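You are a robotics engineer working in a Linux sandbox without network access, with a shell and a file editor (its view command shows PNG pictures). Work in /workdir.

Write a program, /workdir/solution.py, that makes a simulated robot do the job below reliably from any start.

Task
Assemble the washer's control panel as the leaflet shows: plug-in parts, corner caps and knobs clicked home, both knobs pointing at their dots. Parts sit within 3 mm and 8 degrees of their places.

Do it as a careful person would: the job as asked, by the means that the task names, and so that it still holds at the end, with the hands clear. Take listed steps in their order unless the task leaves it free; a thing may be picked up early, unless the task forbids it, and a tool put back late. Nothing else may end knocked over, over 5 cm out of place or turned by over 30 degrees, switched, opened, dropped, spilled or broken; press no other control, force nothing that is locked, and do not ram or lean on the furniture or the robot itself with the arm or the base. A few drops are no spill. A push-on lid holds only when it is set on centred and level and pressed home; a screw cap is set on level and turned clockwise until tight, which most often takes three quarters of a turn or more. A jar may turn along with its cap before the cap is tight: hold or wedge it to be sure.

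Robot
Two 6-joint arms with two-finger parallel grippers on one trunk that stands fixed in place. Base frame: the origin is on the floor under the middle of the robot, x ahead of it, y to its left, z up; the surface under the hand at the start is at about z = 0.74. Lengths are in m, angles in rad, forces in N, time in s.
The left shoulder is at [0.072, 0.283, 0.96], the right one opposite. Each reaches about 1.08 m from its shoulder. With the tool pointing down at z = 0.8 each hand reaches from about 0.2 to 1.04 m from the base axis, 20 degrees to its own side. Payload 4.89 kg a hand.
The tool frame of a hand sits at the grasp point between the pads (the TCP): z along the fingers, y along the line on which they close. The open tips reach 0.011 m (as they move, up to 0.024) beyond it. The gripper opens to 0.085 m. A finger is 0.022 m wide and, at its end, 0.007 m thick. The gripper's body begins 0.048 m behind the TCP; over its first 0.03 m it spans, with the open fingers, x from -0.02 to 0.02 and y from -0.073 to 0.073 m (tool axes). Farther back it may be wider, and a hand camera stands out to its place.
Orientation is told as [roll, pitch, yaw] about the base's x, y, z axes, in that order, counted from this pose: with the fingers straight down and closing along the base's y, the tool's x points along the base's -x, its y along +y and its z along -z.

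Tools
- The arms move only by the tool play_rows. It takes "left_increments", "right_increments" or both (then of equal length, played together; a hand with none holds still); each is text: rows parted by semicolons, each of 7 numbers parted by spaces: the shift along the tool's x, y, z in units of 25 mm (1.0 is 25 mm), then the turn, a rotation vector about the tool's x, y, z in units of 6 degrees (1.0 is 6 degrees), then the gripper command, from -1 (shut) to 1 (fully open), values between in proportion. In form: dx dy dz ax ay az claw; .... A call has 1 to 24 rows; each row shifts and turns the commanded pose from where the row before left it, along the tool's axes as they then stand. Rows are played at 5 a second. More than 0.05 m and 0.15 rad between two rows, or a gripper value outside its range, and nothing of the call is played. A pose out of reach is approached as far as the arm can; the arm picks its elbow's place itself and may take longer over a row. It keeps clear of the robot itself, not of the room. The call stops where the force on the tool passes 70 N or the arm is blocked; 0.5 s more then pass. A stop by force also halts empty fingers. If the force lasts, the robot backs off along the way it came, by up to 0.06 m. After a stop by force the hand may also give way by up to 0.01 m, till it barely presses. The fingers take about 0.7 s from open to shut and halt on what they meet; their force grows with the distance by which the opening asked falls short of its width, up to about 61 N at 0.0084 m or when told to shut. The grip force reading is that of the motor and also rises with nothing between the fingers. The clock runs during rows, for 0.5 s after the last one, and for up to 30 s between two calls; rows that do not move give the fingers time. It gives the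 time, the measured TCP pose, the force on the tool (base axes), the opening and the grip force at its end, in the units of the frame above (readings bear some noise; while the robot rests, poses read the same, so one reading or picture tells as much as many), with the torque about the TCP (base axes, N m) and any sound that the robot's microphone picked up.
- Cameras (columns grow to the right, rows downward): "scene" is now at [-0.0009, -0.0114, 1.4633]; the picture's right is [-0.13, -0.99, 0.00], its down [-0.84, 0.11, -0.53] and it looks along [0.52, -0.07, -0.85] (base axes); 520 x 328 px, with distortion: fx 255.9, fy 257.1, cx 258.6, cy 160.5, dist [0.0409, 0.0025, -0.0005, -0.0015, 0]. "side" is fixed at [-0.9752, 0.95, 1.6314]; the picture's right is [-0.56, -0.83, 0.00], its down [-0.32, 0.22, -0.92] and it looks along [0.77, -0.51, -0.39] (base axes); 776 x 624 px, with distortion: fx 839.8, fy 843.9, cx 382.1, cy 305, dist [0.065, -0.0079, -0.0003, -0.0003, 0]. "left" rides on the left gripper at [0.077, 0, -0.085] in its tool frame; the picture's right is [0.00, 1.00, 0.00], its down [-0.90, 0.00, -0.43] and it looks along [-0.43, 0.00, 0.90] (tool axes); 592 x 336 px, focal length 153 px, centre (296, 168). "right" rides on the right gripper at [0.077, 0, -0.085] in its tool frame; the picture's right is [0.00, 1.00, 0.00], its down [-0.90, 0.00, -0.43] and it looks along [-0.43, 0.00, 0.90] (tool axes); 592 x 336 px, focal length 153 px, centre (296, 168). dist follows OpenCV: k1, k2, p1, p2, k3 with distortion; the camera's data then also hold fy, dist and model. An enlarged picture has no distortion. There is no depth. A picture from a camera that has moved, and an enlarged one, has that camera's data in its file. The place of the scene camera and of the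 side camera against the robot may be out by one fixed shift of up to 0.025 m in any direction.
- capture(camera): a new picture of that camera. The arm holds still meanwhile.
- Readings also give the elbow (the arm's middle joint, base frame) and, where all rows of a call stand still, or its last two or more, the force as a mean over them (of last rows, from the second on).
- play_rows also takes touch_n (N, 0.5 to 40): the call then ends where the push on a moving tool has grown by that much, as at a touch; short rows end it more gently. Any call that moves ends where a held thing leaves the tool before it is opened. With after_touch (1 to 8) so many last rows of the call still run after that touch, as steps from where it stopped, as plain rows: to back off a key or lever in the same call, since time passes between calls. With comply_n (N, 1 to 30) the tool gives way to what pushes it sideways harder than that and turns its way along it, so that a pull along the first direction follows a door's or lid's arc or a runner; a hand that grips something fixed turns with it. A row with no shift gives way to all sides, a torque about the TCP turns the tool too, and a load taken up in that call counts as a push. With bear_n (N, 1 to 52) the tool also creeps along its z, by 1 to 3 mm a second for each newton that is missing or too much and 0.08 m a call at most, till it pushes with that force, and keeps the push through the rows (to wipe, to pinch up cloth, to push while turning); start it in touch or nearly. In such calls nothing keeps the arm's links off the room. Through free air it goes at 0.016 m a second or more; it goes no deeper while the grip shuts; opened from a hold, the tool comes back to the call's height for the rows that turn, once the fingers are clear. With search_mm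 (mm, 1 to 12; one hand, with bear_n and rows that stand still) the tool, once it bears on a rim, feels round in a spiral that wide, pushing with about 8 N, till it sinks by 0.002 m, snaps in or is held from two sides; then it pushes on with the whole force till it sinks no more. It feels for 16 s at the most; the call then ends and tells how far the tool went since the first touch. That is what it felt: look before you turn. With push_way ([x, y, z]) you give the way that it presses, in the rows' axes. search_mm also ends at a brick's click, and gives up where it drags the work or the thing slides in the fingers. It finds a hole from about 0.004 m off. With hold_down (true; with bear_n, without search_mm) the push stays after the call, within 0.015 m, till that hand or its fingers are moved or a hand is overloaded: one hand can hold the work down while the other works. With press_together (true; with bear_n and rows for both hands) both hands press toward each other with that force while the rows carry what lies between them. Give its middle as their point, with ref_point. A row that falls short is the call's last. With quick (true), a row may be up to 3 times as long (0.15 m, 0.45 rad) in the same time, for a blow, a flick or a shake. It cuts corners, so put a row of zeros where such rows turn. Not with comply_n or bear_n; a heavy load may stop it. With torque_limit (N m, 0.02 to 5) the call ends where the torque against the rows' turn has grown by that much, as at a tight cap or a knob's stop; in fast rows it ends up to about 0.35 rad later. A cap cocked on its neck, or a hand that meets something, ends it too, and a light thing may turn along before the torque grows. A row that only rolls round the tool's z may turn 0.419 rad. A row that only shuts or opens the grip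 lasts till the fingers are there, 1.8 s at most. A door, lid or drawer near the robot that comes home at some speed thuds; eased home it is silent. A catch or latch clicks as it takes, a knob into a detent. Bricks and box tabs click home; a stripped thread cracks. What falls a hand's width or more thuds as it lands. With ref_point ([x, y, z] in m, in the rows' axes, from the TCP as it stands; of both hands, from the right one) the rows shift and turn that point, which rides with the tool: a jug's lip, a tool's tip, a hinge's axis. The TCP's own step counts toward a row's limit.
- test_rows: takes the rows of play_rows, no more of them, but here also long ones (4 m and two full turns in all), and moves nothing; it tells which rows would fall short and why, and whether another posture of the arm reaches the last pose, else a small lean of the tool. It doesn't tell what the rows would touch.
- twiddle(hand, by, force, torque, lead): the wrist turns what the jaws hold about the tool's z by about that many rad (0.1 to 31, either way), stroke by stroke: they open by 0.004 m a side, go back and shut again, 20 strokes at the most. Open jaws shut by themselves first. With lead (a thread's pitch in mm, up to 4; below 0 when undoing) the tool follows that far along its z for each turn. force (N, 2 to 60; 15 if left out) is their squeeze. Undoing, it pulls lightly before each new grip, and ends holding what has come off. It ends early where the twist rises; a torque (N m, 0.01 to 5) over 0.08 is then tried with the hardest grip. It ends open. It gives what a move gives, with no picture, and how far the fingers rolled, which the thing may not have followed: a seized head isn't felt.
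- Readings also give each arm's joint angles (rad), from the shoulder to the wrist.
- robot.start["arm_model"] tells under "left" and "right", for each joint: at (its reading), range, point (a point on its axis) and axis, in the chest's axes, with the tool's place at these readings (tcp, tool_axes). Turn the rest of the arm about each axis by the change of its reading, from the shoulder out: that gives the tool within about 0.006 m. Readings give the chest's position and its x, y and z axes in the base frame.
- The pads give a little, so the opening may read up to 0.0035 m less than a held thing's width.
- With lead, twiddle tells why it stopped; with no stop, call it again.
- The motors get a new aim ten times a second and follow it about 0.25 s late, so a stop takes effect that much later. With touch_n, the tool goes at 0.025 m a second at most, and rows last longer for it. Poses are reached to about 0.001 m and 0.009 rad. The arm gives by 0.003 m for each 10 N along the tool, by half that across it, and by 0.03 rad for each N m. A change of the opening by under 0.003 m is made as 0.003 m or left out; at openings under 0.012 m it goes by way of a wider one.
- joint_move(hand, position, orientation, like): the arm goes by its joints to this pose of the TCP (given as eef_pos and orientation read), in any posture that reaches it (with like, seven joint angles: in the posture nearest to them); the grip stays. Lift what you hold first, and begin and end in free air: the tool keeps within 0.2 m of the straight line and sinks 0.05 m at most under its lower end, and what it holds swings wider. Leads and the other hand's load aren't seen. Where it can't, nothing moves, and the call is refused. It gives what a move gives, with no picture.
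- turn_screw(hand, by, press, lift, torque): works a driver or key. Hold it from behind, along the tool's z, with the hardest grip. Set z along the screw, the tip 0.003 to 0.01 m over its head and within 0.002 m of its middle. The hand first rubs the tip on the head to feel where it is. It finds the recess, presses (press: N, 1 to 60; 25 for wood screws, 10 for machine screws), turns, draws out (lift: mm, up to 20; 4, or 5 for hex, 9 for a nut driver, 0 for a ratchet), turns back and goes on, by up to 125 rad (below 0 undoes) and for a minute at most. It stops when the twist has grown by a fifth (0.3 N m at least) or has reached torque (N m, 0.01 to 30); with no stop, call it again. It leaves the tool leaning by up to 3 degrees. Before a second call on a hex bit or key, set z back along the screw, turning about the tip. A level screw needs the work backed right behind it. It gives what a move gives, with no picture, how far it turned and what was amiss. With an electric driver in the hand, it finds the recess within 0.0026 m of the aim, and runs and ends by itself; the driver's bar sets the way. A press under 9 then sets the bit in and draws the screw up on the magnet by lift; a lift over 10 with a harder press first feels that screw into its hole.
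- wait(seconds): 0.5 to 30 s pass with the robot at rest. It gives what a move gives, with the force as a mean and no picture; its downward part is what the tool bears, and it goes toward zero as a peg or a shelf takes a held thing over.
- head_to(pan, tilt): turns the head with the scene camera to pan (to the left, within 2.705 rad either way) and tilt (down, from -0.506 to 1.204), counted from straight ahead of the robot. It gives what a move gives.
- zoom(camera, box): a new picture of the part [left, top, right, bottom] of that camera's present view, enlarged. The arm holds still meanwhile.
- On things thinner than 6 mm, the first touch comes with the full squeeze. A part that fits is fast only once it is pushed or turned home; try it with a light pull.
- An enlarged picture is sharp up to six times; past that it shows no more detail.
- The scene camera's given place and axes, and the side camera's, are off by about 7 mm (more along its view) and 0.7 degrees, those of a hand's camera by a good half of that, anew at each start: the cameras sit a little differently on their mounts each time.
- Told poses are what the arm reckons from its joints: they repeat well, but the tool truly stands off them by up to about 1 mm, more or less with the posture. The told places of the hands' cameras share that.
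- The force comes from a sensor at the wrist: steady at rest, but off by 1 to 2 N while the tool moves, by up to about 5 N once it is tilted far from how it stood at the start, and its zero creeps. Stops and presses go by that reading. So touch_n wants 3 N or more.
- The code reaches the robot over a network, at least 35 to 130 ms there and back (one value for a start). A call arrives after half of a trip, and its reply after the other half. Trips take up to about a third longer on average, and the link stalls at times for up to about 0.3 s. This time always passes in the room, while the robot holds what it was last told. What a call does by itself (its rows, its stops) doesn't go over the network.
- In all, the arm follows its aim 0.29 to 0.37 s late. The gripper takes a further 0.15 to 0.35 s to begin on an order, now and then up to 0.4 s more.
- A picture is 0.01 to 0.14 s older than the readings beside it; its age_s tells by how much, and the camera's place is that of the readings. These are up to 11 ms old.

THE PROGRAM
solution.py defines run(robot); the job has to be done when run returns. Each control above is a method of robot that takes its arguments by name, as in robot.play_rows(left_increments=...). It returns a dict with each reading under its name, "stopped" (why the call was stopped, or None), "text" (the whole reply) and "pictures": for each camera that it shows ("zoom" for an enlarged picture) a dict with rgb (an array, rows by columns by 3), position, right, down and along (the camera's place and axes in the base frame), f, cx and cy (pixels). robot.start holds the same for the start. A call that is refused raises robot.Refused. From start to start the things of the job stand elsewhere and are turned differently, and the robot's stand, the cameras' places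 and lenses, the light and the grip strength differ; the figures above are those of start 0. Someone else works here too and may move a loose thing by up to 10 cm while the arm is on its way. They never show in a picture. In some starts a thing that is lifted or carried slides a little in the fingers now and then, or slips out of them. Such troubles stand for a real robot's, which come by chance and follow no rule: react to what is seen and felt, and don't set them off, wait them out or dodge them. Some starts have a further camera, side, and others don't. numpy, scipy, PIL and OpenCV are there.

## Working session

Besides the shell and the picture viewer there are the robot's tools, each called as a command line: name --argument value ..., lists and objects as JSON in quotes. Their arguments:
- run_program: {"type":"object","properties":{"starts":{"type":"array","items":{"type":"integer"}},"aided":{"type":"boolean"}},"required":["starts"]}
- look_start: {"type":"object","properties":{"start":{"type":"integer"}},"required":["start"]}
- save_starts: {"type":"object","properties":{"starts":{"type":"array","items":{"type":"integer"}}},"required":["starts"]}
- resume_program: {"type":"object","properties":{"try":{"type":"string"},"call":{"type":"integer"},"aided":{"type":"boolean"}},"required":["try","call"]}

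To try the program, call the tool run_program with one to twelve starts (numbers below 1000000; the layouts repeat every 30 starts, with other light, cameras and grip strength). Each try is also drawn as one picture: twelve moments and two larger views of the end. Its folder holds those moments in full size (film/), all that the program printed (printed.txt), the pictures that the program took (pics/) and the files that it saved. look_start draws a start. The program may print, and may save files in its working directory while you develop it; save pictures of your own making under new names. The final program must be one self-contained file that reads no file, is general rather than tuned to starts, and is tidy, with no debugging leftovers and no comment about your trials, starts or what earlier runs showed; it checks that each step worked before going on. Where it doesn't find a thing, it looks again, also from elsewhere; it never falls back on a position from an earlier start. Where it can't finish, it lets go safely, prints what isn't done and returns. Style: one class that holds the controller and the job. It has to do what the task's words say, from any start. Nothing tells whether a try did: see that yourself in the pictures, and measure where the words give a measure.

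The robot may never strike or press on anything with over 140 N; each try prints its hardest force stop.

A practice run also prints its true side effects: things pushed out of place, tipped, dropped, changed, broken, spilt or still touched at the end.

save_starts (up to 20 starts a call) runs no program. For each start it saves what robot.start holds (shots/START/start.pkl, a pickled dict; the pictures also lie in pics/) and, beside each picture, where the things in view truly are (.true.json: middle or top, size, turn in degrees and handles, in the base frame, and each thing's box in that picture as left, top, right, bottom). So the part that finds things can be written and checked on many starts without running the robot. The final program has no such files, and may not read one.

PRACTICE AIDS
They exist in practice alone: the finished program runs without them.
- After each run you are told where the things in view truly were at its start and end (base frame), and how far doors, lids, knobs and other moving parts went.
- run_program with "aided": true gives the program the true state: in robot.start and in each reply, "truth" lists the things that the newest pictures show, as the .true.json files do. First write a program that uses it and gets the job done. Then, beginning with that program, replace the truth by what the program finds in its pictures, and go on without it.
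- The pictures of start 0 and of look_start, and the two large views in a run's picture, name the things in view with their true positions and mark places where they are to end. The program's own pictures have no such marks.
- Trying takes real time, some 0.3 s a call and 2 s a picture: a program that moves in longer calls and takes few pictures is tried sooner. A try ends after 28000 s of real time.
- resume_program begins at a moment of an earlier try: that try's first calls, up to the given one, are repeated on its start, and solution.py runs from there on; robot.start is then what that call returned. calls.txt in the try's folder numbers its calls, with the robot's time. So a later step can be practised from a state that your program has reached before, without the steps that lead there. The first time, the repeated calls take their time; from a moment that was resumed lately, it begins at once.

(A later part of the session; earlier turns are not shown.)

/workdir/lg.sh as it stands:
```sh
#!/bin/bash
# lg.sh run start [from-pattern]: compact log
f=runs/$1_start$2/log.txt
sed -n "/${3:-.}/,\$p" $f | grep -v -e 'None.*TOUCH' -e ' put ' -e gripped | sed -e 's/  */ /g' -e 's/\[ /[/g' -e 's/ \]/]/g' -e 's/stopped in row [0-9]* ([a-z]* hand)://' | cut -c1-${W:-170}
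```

View /workdir/v/a.png

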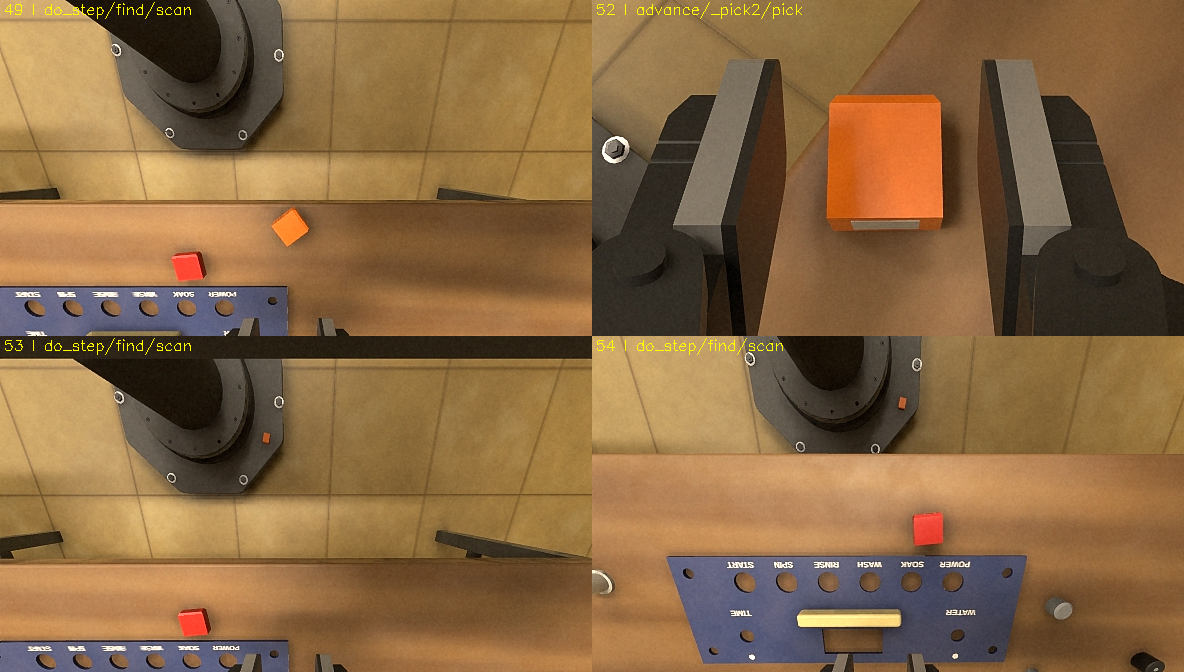

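```bash
cd /workdir && W=200 ./lg.sh 024 55 "PLAN display" | grep -v "load\|board [0-9]\|mark\| off " | head -40; echo; echo == 56; W=200 ./lg.sh 024 56 "PLAN fascia" | head -40; echo == 60;  W=200 ./lg.sh 024 60 "PLAN fascia" | head -24; grep " put " runs/024_start60/log.txt | tail -22 | head -3
```

```text
 452.6 c277 PLAN display plumb left [465.5 89.9 752.] [88.2 -21.3 -21.3] -> [405.5 69.9 752.] [88.2 -21.3 -21.3] score 16.3 w 31.0 +9.0
 457.6 c279 pick 101 0.93 185 [0. 0. -0.2] [0. -0.1 -0.] 0.0399
 461.4 c281 down [0.1 -0.5 0.1] [0. 0.1 0.1]
 472.5 c289 examine display 103 [(0.85, [-0.5, -0.9, 0.0]), (0.74, [0.5, 0.9, 0.0]), (0.66, [-0.5, -0.9, 0.0]), (0.43, [0.5, 0.9, 0.0])]
 477.5 c291 PLAN display tipping left [405.5 69.1 752.] [88.2 -21.3 -21.3] -> [398.4 55.3 740.] [-0. 0. 62.8] score 15.8 w 54.0 +9.0
 484.7 c294 pick 105 0.4 379 [-0.5 0. -0.5] [0. 0. 0.] 0.0626
 488.8 c296 down [0.1 0.1 -0.] [0. 0. 0.3]
 504.6 c304 examine display 107 [(0.8, [0.0, 0.0, 1.0]), (0.42, [0.0, -0.0, -1.0]), (0.34, [0.9, -0.5, 0.0]), (0.33, [0.5, 0.9, 0.0])]
 504.6 c304 PLAN display plumb left [398.2 55. 740.] [0. 0. 62.6] -> [542.7 -116.9 752.3] [0. 0. 90.7] score 13.9 w 24.0 +9.0
 511.6 c306 pick 108 0.9 737 [0.1 0.1 0.] [0. 0. -0.] 0.0329
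 516.6 c309 down [0.3 0.1 0.4] [-0.1 0.2 0.3]
 521.0 c312 ~ None  the held thing left the tool; the commanded pose is now the measured one
 521.0 c312 TROUBLE display it slipped out of the fingers
 555.0 c329 newcomer 0.2
 567.6 c335 inspect display 115 3 0.72 [439.2 8.4 740.3] [0.1 -0.1 -87.] [442. 4. 776.]
 567.6 c335 PLAN display odd left [439.2 8.4 740.3] [0.1 -0.1 -87.] -> [379.2 28.4 740.] [0. -0. -117.] score 32.9 w 54.2 +8.0
 588.8 c338 pick 118 0.93 803 [-0.2 -0.4 0.] [0. 0. 0.] 0.0619
 592.7 c340 down [0.4 -0.1 -0.] [-0.1 -0.2 0.2]
 604.8 c348 examine display 120 [(0.84, [0.0, 0.0, 1.0]), (0.46, [0.0, -0.0, -1.0]), (0.34, [0.9, -0.5, 0.0]), (0.27, [0.9, -0.5, 0.0])]
 604.8 c348 PLAN display plumb left [379.8 28.6 740.] [0. 0. 62.8] -> [543.6 -117.3 752.3] [0. 0. 90.8] score 14.0 w 24.0 +9.0
 611.8 c350 pick 121 0.9 736 [-0.1 0. 0.] [0. 0. -0.] 0.0329
 615.6 c352 down [0.1 -0.4 0.1] [-0. 0.3 0.1]
 619.6 c355 DROP display [489.1 -68.3 820.5] [-0.2 0.1 81.] on board [-49.8 -25.9 80.5] [-3.000e-01 -1.000e-01 1.702e+02]
 620.8 c356 TROUBLE display it slipped out of the fingers
 657.6 c375 newcomer 0.23
 676.8 c383 inspect display 128 3 0.85 [426.8 -96.2 752.1] [-4.5 125.5 -124.6] [443. -111. 766.]
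 676.8 c383 PLAN display odd right [426.8 -96.2 752.1] [-4.5 125.5 -124.6] -> [319.2 -18.8 752.] [-33.2 107.7 -107.7] score 33.4 w 31.3 +8.5
 696.2 c385 pick 131 0.88 187 [0.1 -0. 0.1] [-0. -0. -0.] 0.0403
 701.3 c388 down [-1. 0.9 0.5] [0.3 -0. 0.2]
 714.0 c397 examine display 133 [(0.49, [0.6, -0.8, 0.0]), (0.37, [0.0, -0.0, -1.0]), (0.35, [0.8, 0.6, 0.0]), (0.31, [0.8, 0.6, 0.0])]
 720.8 c399 PLAN display tipping right [318.6 -18.1 752.] [87. 27.1 27.1] -> [327.4 -30.9 740.] [0. 0. -25.4] score 15.5 w 54.0 +9.0
 723.5 c401 pick 135 0.98 783 [-0.3 0. -0.3] [-0. -0.1 -0.] 0.0626
 727.3 c403 down [-0.3 1.1 -0.1] [-0.2 0.3 -0.5]
 733.0 c405 ~ thud, thud  the held thing left the tool; the commanded pose is now the measured one
 733.0 c405 TROUBLE display it slipped out of the fingers
 759.8 c420 newcomer -0.22
 774.7 c428 newcomer -0.22
 860.9 c476 TROUBLE display it was not found
 886.3 c488 newcomer -0.21
 900.4 c496 newcomer -0.22

== 56
 963.9 c644 PLAN fascia odd right [372.8 -28.4 740.] [-0. -0. -91.9] -> [532.8 -328.4 740.] [-0. -0. -151.9] score 8.7 w 12.0 +3.0
 975.5 c646 pick 238 0.97 373 [0.3 -0.3 0.] [0. 0. -0.] 0.0153
 980.1 c649 down [0.9 -0.3 0.4] [-0.1 -0.2 -0.2]
 992.7 c656 fascia 0.92
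 994.6 c658 fascia 0.96
 994.6 c658 PLAN fascia plumb right [532.6 -328.4 740.] [-0. -0. -151.7] -> [501.2 -11. 780.] [0. 0. -89.9] score 10.1 w 12.0 +9.0
 997.1 c660 pick 241 0.94 305 [-0. -0.7 0.] [0. 0. -0.] 0.0192
1000.7 c662 down [-0.4 -0.2 0.6] [-0. -0.2 -0.1]
1002.3 c664 load 242 [0.92, 0.92, 0.91] 298 [0.1 0. 0.] [0. 0.1 0.2]
1005.8 c666 load 243 [0.89, 0.91, 0.87] 286 [-0. 0. 0.2] [0.1 0.1 0.]
1005.8 c667 board 244 0.77 429 [0.2 0.5 0.] [0. 0. -0.1]
1008.6 c670 load 245 [0.79, 0.81, 0.79] 300 [-0. -0.1 -0.1] [0.1 -0.1 0.]
1008.6 c670 off [-0.5 1. 22.3] [0.2 0.2 -0.4]
1009.7 c671 DROP fascia [501.8 -10.8 801.8] [0.3 -0. -90.5] on board [-0.3 0.1 61.8] [0.2 0.2 -0.4]
1011.1 c672 TROUBLE fascia it slipped out of the fingers
1054.7 c698 newcomer 1.0
1067.6 c704 inspect fascia 256 3 0.78 [501.9 -10.6 784.1] [1.271e+02 1.271e+02 1.000e-01] [513. -107. 779.]
1067.6 c704 PLAN fascia odd right [501.9 -10.6 784.1] [1.271e+02 1.271e+02 1.000e-01] -> [541.9 -330.6 760.] [180. 0. -0.] score 3.5 w 31.3 +3.0
1082.5 c706 pick 259 0.89 288 [-0.1 -0.5 -0.] [0. -0. 0.2] 0.034
1087.6 c709 down [0.5 -0.5 0.4] [0.2 -0.2 -0.]
1099.7 c716 fascia 0.0
1099.7 c716 fascia False
1101.8 c718 fascia 0.0
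1101.8 c718 fascia False
1103.9 c720 fascia 0.0
1103.9 c720 fascia False
1107.0 c722 fascia 0.34
1110.5 c724 fascia 0.0
1114.2 c726 fascia 0.0
1114.2 c726 fascia False
1122.6 c730 fascia 0.0
1122.6 c730 fascia False
1125.3 c732 fascia 0.0
1125.3 c732 fascia False
1131.5 c735 fascia 0.0
1131.5 c735 fascia False
1133.6 c737 fascia 0.0
1133.6 c737 fascia False
1136.0 c739 fascia 0.0
1136.0 c739 fascia False
== 60
 967.7 c619 PLAN fascia plumb right [340.4 -46. 740.] [-0. -0. -94.6] -> [504. -46.4 780.] [-0. -0. -91.1] score 11.6 w 12.0 +9.0
 972.4 c621 pick 221 0.98 298 [-0.2 0.1 0.] [0. 0. -0.1] 0.0211
 976.0 c623 down [0.4 -0.3 0.6] [-0.2 -0.1 0.1]
 978.1 c625 load 222 [0.85, 0.85, 0.85] 301 [-0. 0. 0.] [0.3 0.1 -0.]
 979.6 c626 DROP fascia [362. -45.9 821.2] [0.2 0.2 -93.1] on board [2.3 -142. 81.2] [0.1 0.3 -2.]
 981.2 c627 TROUBLE fascia it slipped out of the fingers
1000.5 c641 newcomer 0.56
1013.2 c647 inspect fascia 229 3 0.95 [386.6 -45.5 744.6] [128.9 125.2 0.5] [433. 28. 777.]
1013.2 c647 PLAN fascia plumb right [386.6 -45.5 744.6] [128.9 125.2 0.5] -> [546.7 -425.5 760.] [180. -2.7 0.] score 12.1 w 12.0 +9.0
1020.9 c649 pick 232 0.96 189 [0.1 0.4 0.] [-0. -0. 0.] 0.0209
1024.5 c651 down [-0.1 0.3 -0.4] [0.1 -0.1 -0.3]
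1033.0 c654 TROUBLE fascia it did not meet the table
1037.7 c656 TROUBLE fascia it did not meet the table
1042.5 c658 TROUBLE fascia it did not meet the table
1048.3 c661 TROUBLE fascia it did not meet the table
1053.1 c663 TROUBLE fascia it did not meet the table
1057.8 c665 TROUBLE fascia it did not meet the table
1063.6 c668 TROUBLE fascia it did not meet the table
1068.4 c670 TROUBLE fascia it did not meet the table
1073.1 c672 TROUBLE fascia it did not meet the table
1077.8 c674 TROUBLE fascia it did not meet the table
1083.7 c677 TROUBLE fascia it did not meet the table
1088.4 c679 TROUBLE fascia it did not meet the table
1093.1 c681 TROUBLE fascia it did not meet the table
1037.7 c656 put False [ 0.8 -1.2 15.2] [-0.1 -0.  -0.3] 0.0121 [-0.2, 0.1, -0.9]
1042.5 c658 put False [ 0.7 -2.2 14.9] [-0.1 -0.2 -0.3] 0.0121 [0.0, 0.5, -1.6]
1048.3 c661 put False [-0.2  0.  15.1] [-0.1 -0.1  0.2] 0.0121 [0.0, 0.6, -0.8]
```

```bash
cd /workdir && awk '$1>=708 && $1<=714 {print $1,$2,$12,$16,$17,$18,$19}' runs/024_start56/motion.txt; awk '$1>=648 && $1<=653 {print $1,$2,$12,$16,$17,$18,$19}' runs/024_start56/motion.txt; echo == 53; W=200 ./lg.sh 024 53 | grep -v "load\|board [0-9]\| off \|push\|down\|pick\|newcomer\|seen\|snap" | head -52; echo == 61;  W=200 ./lg.sh 024 61 "DROP fascia" | head -16; echo == 54; W=200 ./lg.sh 024 54 "DROP blue" | head -16
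```

```text
708 1084.7 0.8368 0.4 -0.1 0.5 0.034
709 1087.6 0.8027 0.0 0.5 1.3 0.034
710 1089.7 0.8041 0.6 -0.4 3.9 0.0293
711 1093.8 0.8112 0.9 0.9 -6.2 0.0293
712 1095.0 0.8058 0.4 1.3 -5.2 0.0293
713 1096.2 0.8059 -0.4 0.9 0.4 0.0364
714 1097.3 0.8462 0.5 0.1 0.1 0.0364
648 977.7 0.8138 -0.1 0.8 0.3 0.0153
649 980.1 0.779 0.2 0.5 0.7 0.0153
650 981.5 0.7791 -0.6 0.7 1.7 0.012
651 985.6 0.8052 1.0 1.1 -0.3 0.012
652 987.9 0.7789 0.7 1.1 2.6 0.012
653 989.3 0.7789 0.8 0.7 1.3 0.0192
== 53
 32.5 c19 right board [819.7 -58.8 740.] [0. 0. -88.9] mount [-1.9 -2.5 0.2] [-0.3 0.4 -0.1]
 71.9 c35 left board [820. -58.4 740.] [0. 0. -89.] mount [-2.8 1.7 -4.3] [-0. -0.2 0.1]
 99.7 c49 fascia [667.5 -73.6 740.] [0. 0. -89.3] leaflet False
 148.5 c79 examine yellow relay 33 [(0.96, [0.5, -0.9, 0.0]), (0.58, [-0.5, 0.9, 0.0]), (0.53, [0.5, -0.9, 0.0]), (0.43, [0.8, 0.6, 0.0])]
 148.5 c79 PLAN yellow relay leaning right [939.8 22.5 748.5] [88. 22.3 22.3] -> [799.8 302.5 748.5] [88. 22.3 22.3] score 16.4 w 22.0 +9.0
 239.5 c134 TROUBLE yellow relay it was not found
 340.3 c195 TROUBLE yellow relay it was not found
 379.8 c216 examine orange relay 88 [(0.91, [-0.2, -1.0, 0.0]), (0.86, [0.2, 1.0, 0.0]), (0.59, [1.0, -0.2, 0.0]), (0.59, [-0.2, -1.0, 0.0])]
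 384.7 c218 mark 89 0.97 0.502
 384.7 c218 PLAN orange relay tipping left [895.1 395.5 748.5] [89.5 -10.8 -10.8] -> [672.5 124.8 740.] [0. 0. -163.7] score 16.3 w 20.0 +9.0
 407.9 c231 examine orange relay 92 [(1.0, [0.0, 0.0, 1.0]), (0.73, [0.0, -0.0, -1.0]), (0.73, [1.0, 0.3, 0.0]), (0.66, [-0.3, 1.0, 0.0])]
 407.9 c231 mark 92 1.0 0.4
 407.9 c231 PLAN orange relay plumb right [671.8 125.7 740.] [0. 0. 16.2] -> [845.3 -119.9 752.3] [0. 0. 91.] score 6.6 w 17.0 +9.0
 457.9 c262 tamp True -0.000716780755299351 [-0.3, -0.6, 3.8]
 481.1 c276 examine blue relay 105 [(0.81, [-1.0, -0.1, 0.0]), (0.63, [1.0, 0.1, 0.0]), (0.53, [-1.0, -0.1, 0.0]), (0.44, [1.0, 0.0, 0.0])]
 484.1 c278 mark 106 1.0 0.402
 484.1 c278 PLAN blue relay tipping left [665.6 347.2 748.5] [70.8 -66.9 -66.9] -> [654.6 346.6 740.] [0. 0. -86.7] score 16.8 w 20.0 +9.0
 505.3 c291 examine blue relay 109 [(1.0, [0.0, 0.0, 1.0]), (0.7, [0.0, 0.0, -1.0]), (0.66, [0.1, -1.0, 0.0]), (0.63, [-0.1, 1.0, 0.0])]
 505.3 c291 mark 109 1.0 0.437
 505.3 c291 PLAN blue relay plumb left [653.3 347.5 740.] [0. 0. 93.1] -> [843.1 3.8 752.3] [0. 0. -88.8] score 7.8 w 17.0 +9.0
 617.7 c364 TROUBLE yellow relay it was not found
 670.9 c391 examine yellow relay 148 [(0.97, [0.5, -0.9, 0.0]), (0.51, [-0.5, 0.9, 0.0]), (0.51, [0.9, 0.5, 0.0]), (0.5, [0.0, 0.0, -1.0])]
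 670.9 c391 PLAN yellow relay leaning left [940. 23.1 748.5] [88. 22.3 22.3] -> [865.5 284.4 748.5] [90. -1.2 -1.2] score 16.5 w 22.0 +9.0
 692.8 c404 examine yellow relay 151 [(0.98, [-0.0, -1.0, 0.0]), (0.9, [0.0, 1.0, 0.0]), (0.6, [-0.0, -1.0, 0.0]), (0.52, [0.0, 1.0, 0.0])]
 698.0 c406 mark 152 0.91 0.385
 698.0 c406 PLAN yellow relay tipping left [866.7 284.6 748.5] [90. -1. -1.] -> [866.4 273.6 740.] [-0. 0. 88.7] score 16.4 w 20.0 +9.0
 724.4 c420 examine yellow relay 155 [(1.0, [0.0, 0.0, 1.0]), (0.7, [0.0, -0.0, -1.0]), (0.68, [-0.0, -1.0, 0.0]), (0.61, [0.0, 1.0, 0.0])]
 724.4 c420 mark 155 1.0 0.336
 724.4 c420 PLAN yellow relay plumb left [867.7 272.6 740.] [0. 0. 88.5] -> [811.2 63.2 752.3] [0. 0. 1.2] score 9.8 w 17.0 +9.0
 774.3 c458 examine buzzer 169 [(0.18, [0.0, 0.0, 1.0]), (0.13, [0.0, -0.0, -1.0]), (0.12, [-0.3, -1.0, -0.0]), (0.07, [0.8, -0.6, -0.0])]
 776.5 c461 examine buzzer 171 [(0.21, [0.0, 0.0, 1.0]), (0.14, [0.0, -0.0, -1.0]), (0.13, [0.1, -1.0, -0.0]), (0.1, [-0.1, 1.0, -0.0])]
 778.8 c464 examine buzzer 173 [(0.2, [0.0, 0.0, 1.0]), (0.14, [-0.3, -0.9, -0.0]), (0.14, [0.0, -0.0, -1.0]), (0.1, [-0.4, 0.9, -0.0])]
 811.8 c482 examine buzzer 181 [(0.18, [0.0, 0.0, 1.0]), (0.16, [0.0, -0.0, -1.0]), (0.09, [-0.1, 1.0, -0.0]), (0.09, [0.4, -0.9, -0.0])]
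 822.5 c487 examine buzzer 183 [(0.25, [0.0, 0.0, 1.0]), (0.19, [0.0, -0.0, -1.0]), (0.07, [-0.8, -0.6, -0.0]), (0.02, [0.2, 1.0, -0.0])]
 825.0 c490 examine buzzer 185 [(0.19, [0.0, 0.0, 1.0]), (0.13, [0.0, -0.0, -1.0]), (0.11, [-0.6, 0.8, -0.0]), (0.08, [0.8, 0.6, -0.0])]
 827.2 c493 examine buzzer 187 [(0.24, [0.0, 0.0, 1.0]), (0.15, [0.0, -0.0, -1.0]), (0.06, [0.1, -1.0, -0.0]), (0.06, [0.7, -0.7, -0.0])]
 875.7 c526 examine buzzer 201 [(0.22, [0.0, 0.0, 1.0]), (0.18, [-0.4, 0.9, -0.0]), (0.15, [0.0, -0.0, -1.0]), (0.08, [0.9, 0.3, -0.0])]
 875.7 c526 TROUBLE buzzer it was not found
 923.7 c550 examine buzzer 211 [(0.19, [0.0, 0.0, 1.0]), (0.13, [0.0, -0.0, -1.0]), (0.09, [-0.4, 0.9, -0.0]), (0.08, [0.6, -0.8, -0.0])]
 926.3 c553 examine buzzer 213 [(0.17, [0.0, 0.0, 1.0]), (0.16, [0.0, -0.0, -1.0]), (0.12, [-0.0, 1.0, -0.0]), (0.12, [0.2, -1.0, -0.0])]
 928.9 c556 examine buzzer 215 [(0.18, [0.0, 0.0, 1.0]), (0.15, [0.0, -0.0, -1.0]), (0.09, [0.2, 1.0, -0.0]), (0.09, [0.2, -1.0, -0.0])]
 931.4 c559 examine buzzer 217 [(0.19, [0.0, 0.0, 1.0]), (0.14, [0.0, -0.0, -1.0]), (0.09, [0.2, 1.0, -0.0]), (0.09, [0.1, -1.0, -0.0])]
 962.3 c576 examine buzzer 225 [(0.78, [0.0, 0.0, 1.0]), (0.51, [0.0, -0.0, -1.0]), (0.5, [0.9, -0.4, -0.0]), (0.5, [1.0, -0.2, -0.0])]
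 962.3 c576 mark 225 0.78 0.51
 962.3 c576 PLAN buzzer leaning left [968.5 130.8 740.] [0. 0. 0.] -> [728.5 -309.2 740.] [0. 0. -30.] score 16.8 w 18.0 +9.0
 992.8 c591 examine buzzer 228 [(0.64, [0.0, 0.0, 1.0]), (0.32, [-0.2, -1.0, -0.0]), (0.31, [0.0, -0.0, -1.0]), (0.23, [-0.2, 1.0, -0.0])]
 992.8 c591 mark 228 0.64 0.491
 992.8 c591 PLAN buzzer plumb right [727.2 -310.3 740.] [0. 0. 0.] -> [816.9 -180.3 752.3] [0. 0. 1.1] score 9.6 w 18.0 +9.0
1036.9 c623 examine fuse 239 [(1.0, [0.2, -1.0, 0.0]), (0.89, [-0.2, 1.0, 0.0]), (0.88, [1.0, 0.2, 0.0]), (0.44, [-1.0, -0.2, 0.0])]
1042.1 c625 mark 240 0.99 0.646
1042.1 c625 PLAN fuse plumb left [860.2 198.1 745.5] [89.7 9.1 9.1] -> [665.9 137.8 745.5] [89.2 -14.4 -14.4] score 16.7 w 22.0 +9.0
1061.0 c637 examine fuse 243 [(0.95, [-0.3, -0.9, 0.0]), (0.84, [0.9, -0.3, 0.0]), (0.79, [0.3, 0.9, 0.0]), (0.45, [-0.3, -0.9, 0.0])]
== 61
 776.7 c508 DROP fascia [467.5 67.2 821.2] [-0.2 0. 71.] on board [-39.3 113.6 81.2] [-0.1 0.2 -0.4]
 777.8 c509 TROUBLE fascia it slipped out of the fingers
 803.7 c525 newcomer 0.87
 823.5 c533 inspect fascia 192 3 0.41 [533.2 83.4 706.] [66. 43.4 65.] [539. 145. 768.]
 823.5 c533 inspect fascia 192 3 0.48 [536. 74.2 706.1] [61. 39.7 66.3] [539. 145. 768.]
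 823.5 c533 TROUBLE fascia no arm can take it from where it is
 858.5 c545 newcomer 0.86
 877.5 c552 inspect fascia 200 3 0.3 [511.3 90.5 693.1] [47.3 -54.1 -103.1] [539. 145. 768.]
 877.5 c552 inspect fascia 200 3 0.45 [505.3 54.8 693.5] [51.1 -72. -89.8] [539. 145. 768.]
 902.3 c560 inspect fascia 203 3 0.95 [467. 67.2 740.2] [-0.2 -0.2 71.] [539. 145. 768.]
 902.3 c560 PLAN fascia plumb right [467. 67.2 740.2] [-0.2 -0.2 71.] -> [588.3 68.3 780.] [0. 0. 71.4] score 12.2 w 12.0 +9.0
 908.6 c562 pick 206 0.97 282 [-0.3 -0. 0.] [-0. 0. -0.] 0.0212
 913.5 c565 down [0.1 -0.1 -0.3] [-0.3 -0.1 0.]
 915.0 c567 load 207 [0.95, 0.95, 0.96] 263 [-0.1 0.1 0.] [-0.2 0.1 0.1]
 917.0 c569 load 208 [0.89, 0.91, 0.91] 290 [0. -0. 0.] [-0. 0.1 -0.]
 917.0 c570 board 209 0.68 256 [-0.3 0.8 0.] [0. 0. -0.]
== 54
 283.1 c172 DROP blue relay [529.3 294.7 819.5] [0.3 -0.2 34.7] on board [277.4 28.6 79.5] [0.1 -0.3 -56.1]
 284.8 c173 TROUBLE blue relay it slipped out of the fingers
 301.9 c186 newcomer -0.06
 317.0 c194 newcomer -0.0
 327.0 c199 examine blue relay 72 [(0.79, [-0.9, -0.5, 0.0]), (0.5, [0.9, 0.5, 0.0]), (0.47, [0.0, -0.0, -1.0]), (0.44, [-0.9, -0.5, 0.0])]
 330.4 c201 mark 73 0.99 0.437
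 330.4 c201 PLAN blue relay tipping left [514.3 266.7 750.] [112.1 27.1 -112.1] -> [484.6 321.6 740.] [0. -0. -92.8] score 16.3 w 17.0 +9.0
 333.0 c203 pick 74 0.98 278 [0. 0.3 0.1] [0. 0. -0.] 0.0255
 337.6 c206 TROUBLE blue relay the fingers met something on their way down
 351.8 c216 newcomer -0.06
 366.9 c224 newcomer -0.0
 388.3 c233 inspect blue relay 83 3 0.94 [514.6 266.6 749.7] [21.2 -88.3 21.2] [503. 268. 752.]
 388.3 c233 PLAN blue relay odd left [514.6 266.6 749.7] [21.2 -88.3 21.2] -> [505.4 272.6 750.] [67.1 -70.7 67.1] score 33.2 w 22.4 +6.7
 401.8 c236 pick 86 0.98 139 [-0. 0.2 -0.] [0.2 0. -0.] 0.0289
 406.4 c239 down [-0.5 -1. 0.1] [0.1 -0.4 -0.1]
 416.9 c247 examine blue relay 88 [(0.97, [-0.1, -1.0, 0.0]), (0.84, [0.1, 1.0, 0.0]), (0.58, [-0.1, -1.0, 0.0]), (0.52, [0.0, -0.0, -1.0])]
```

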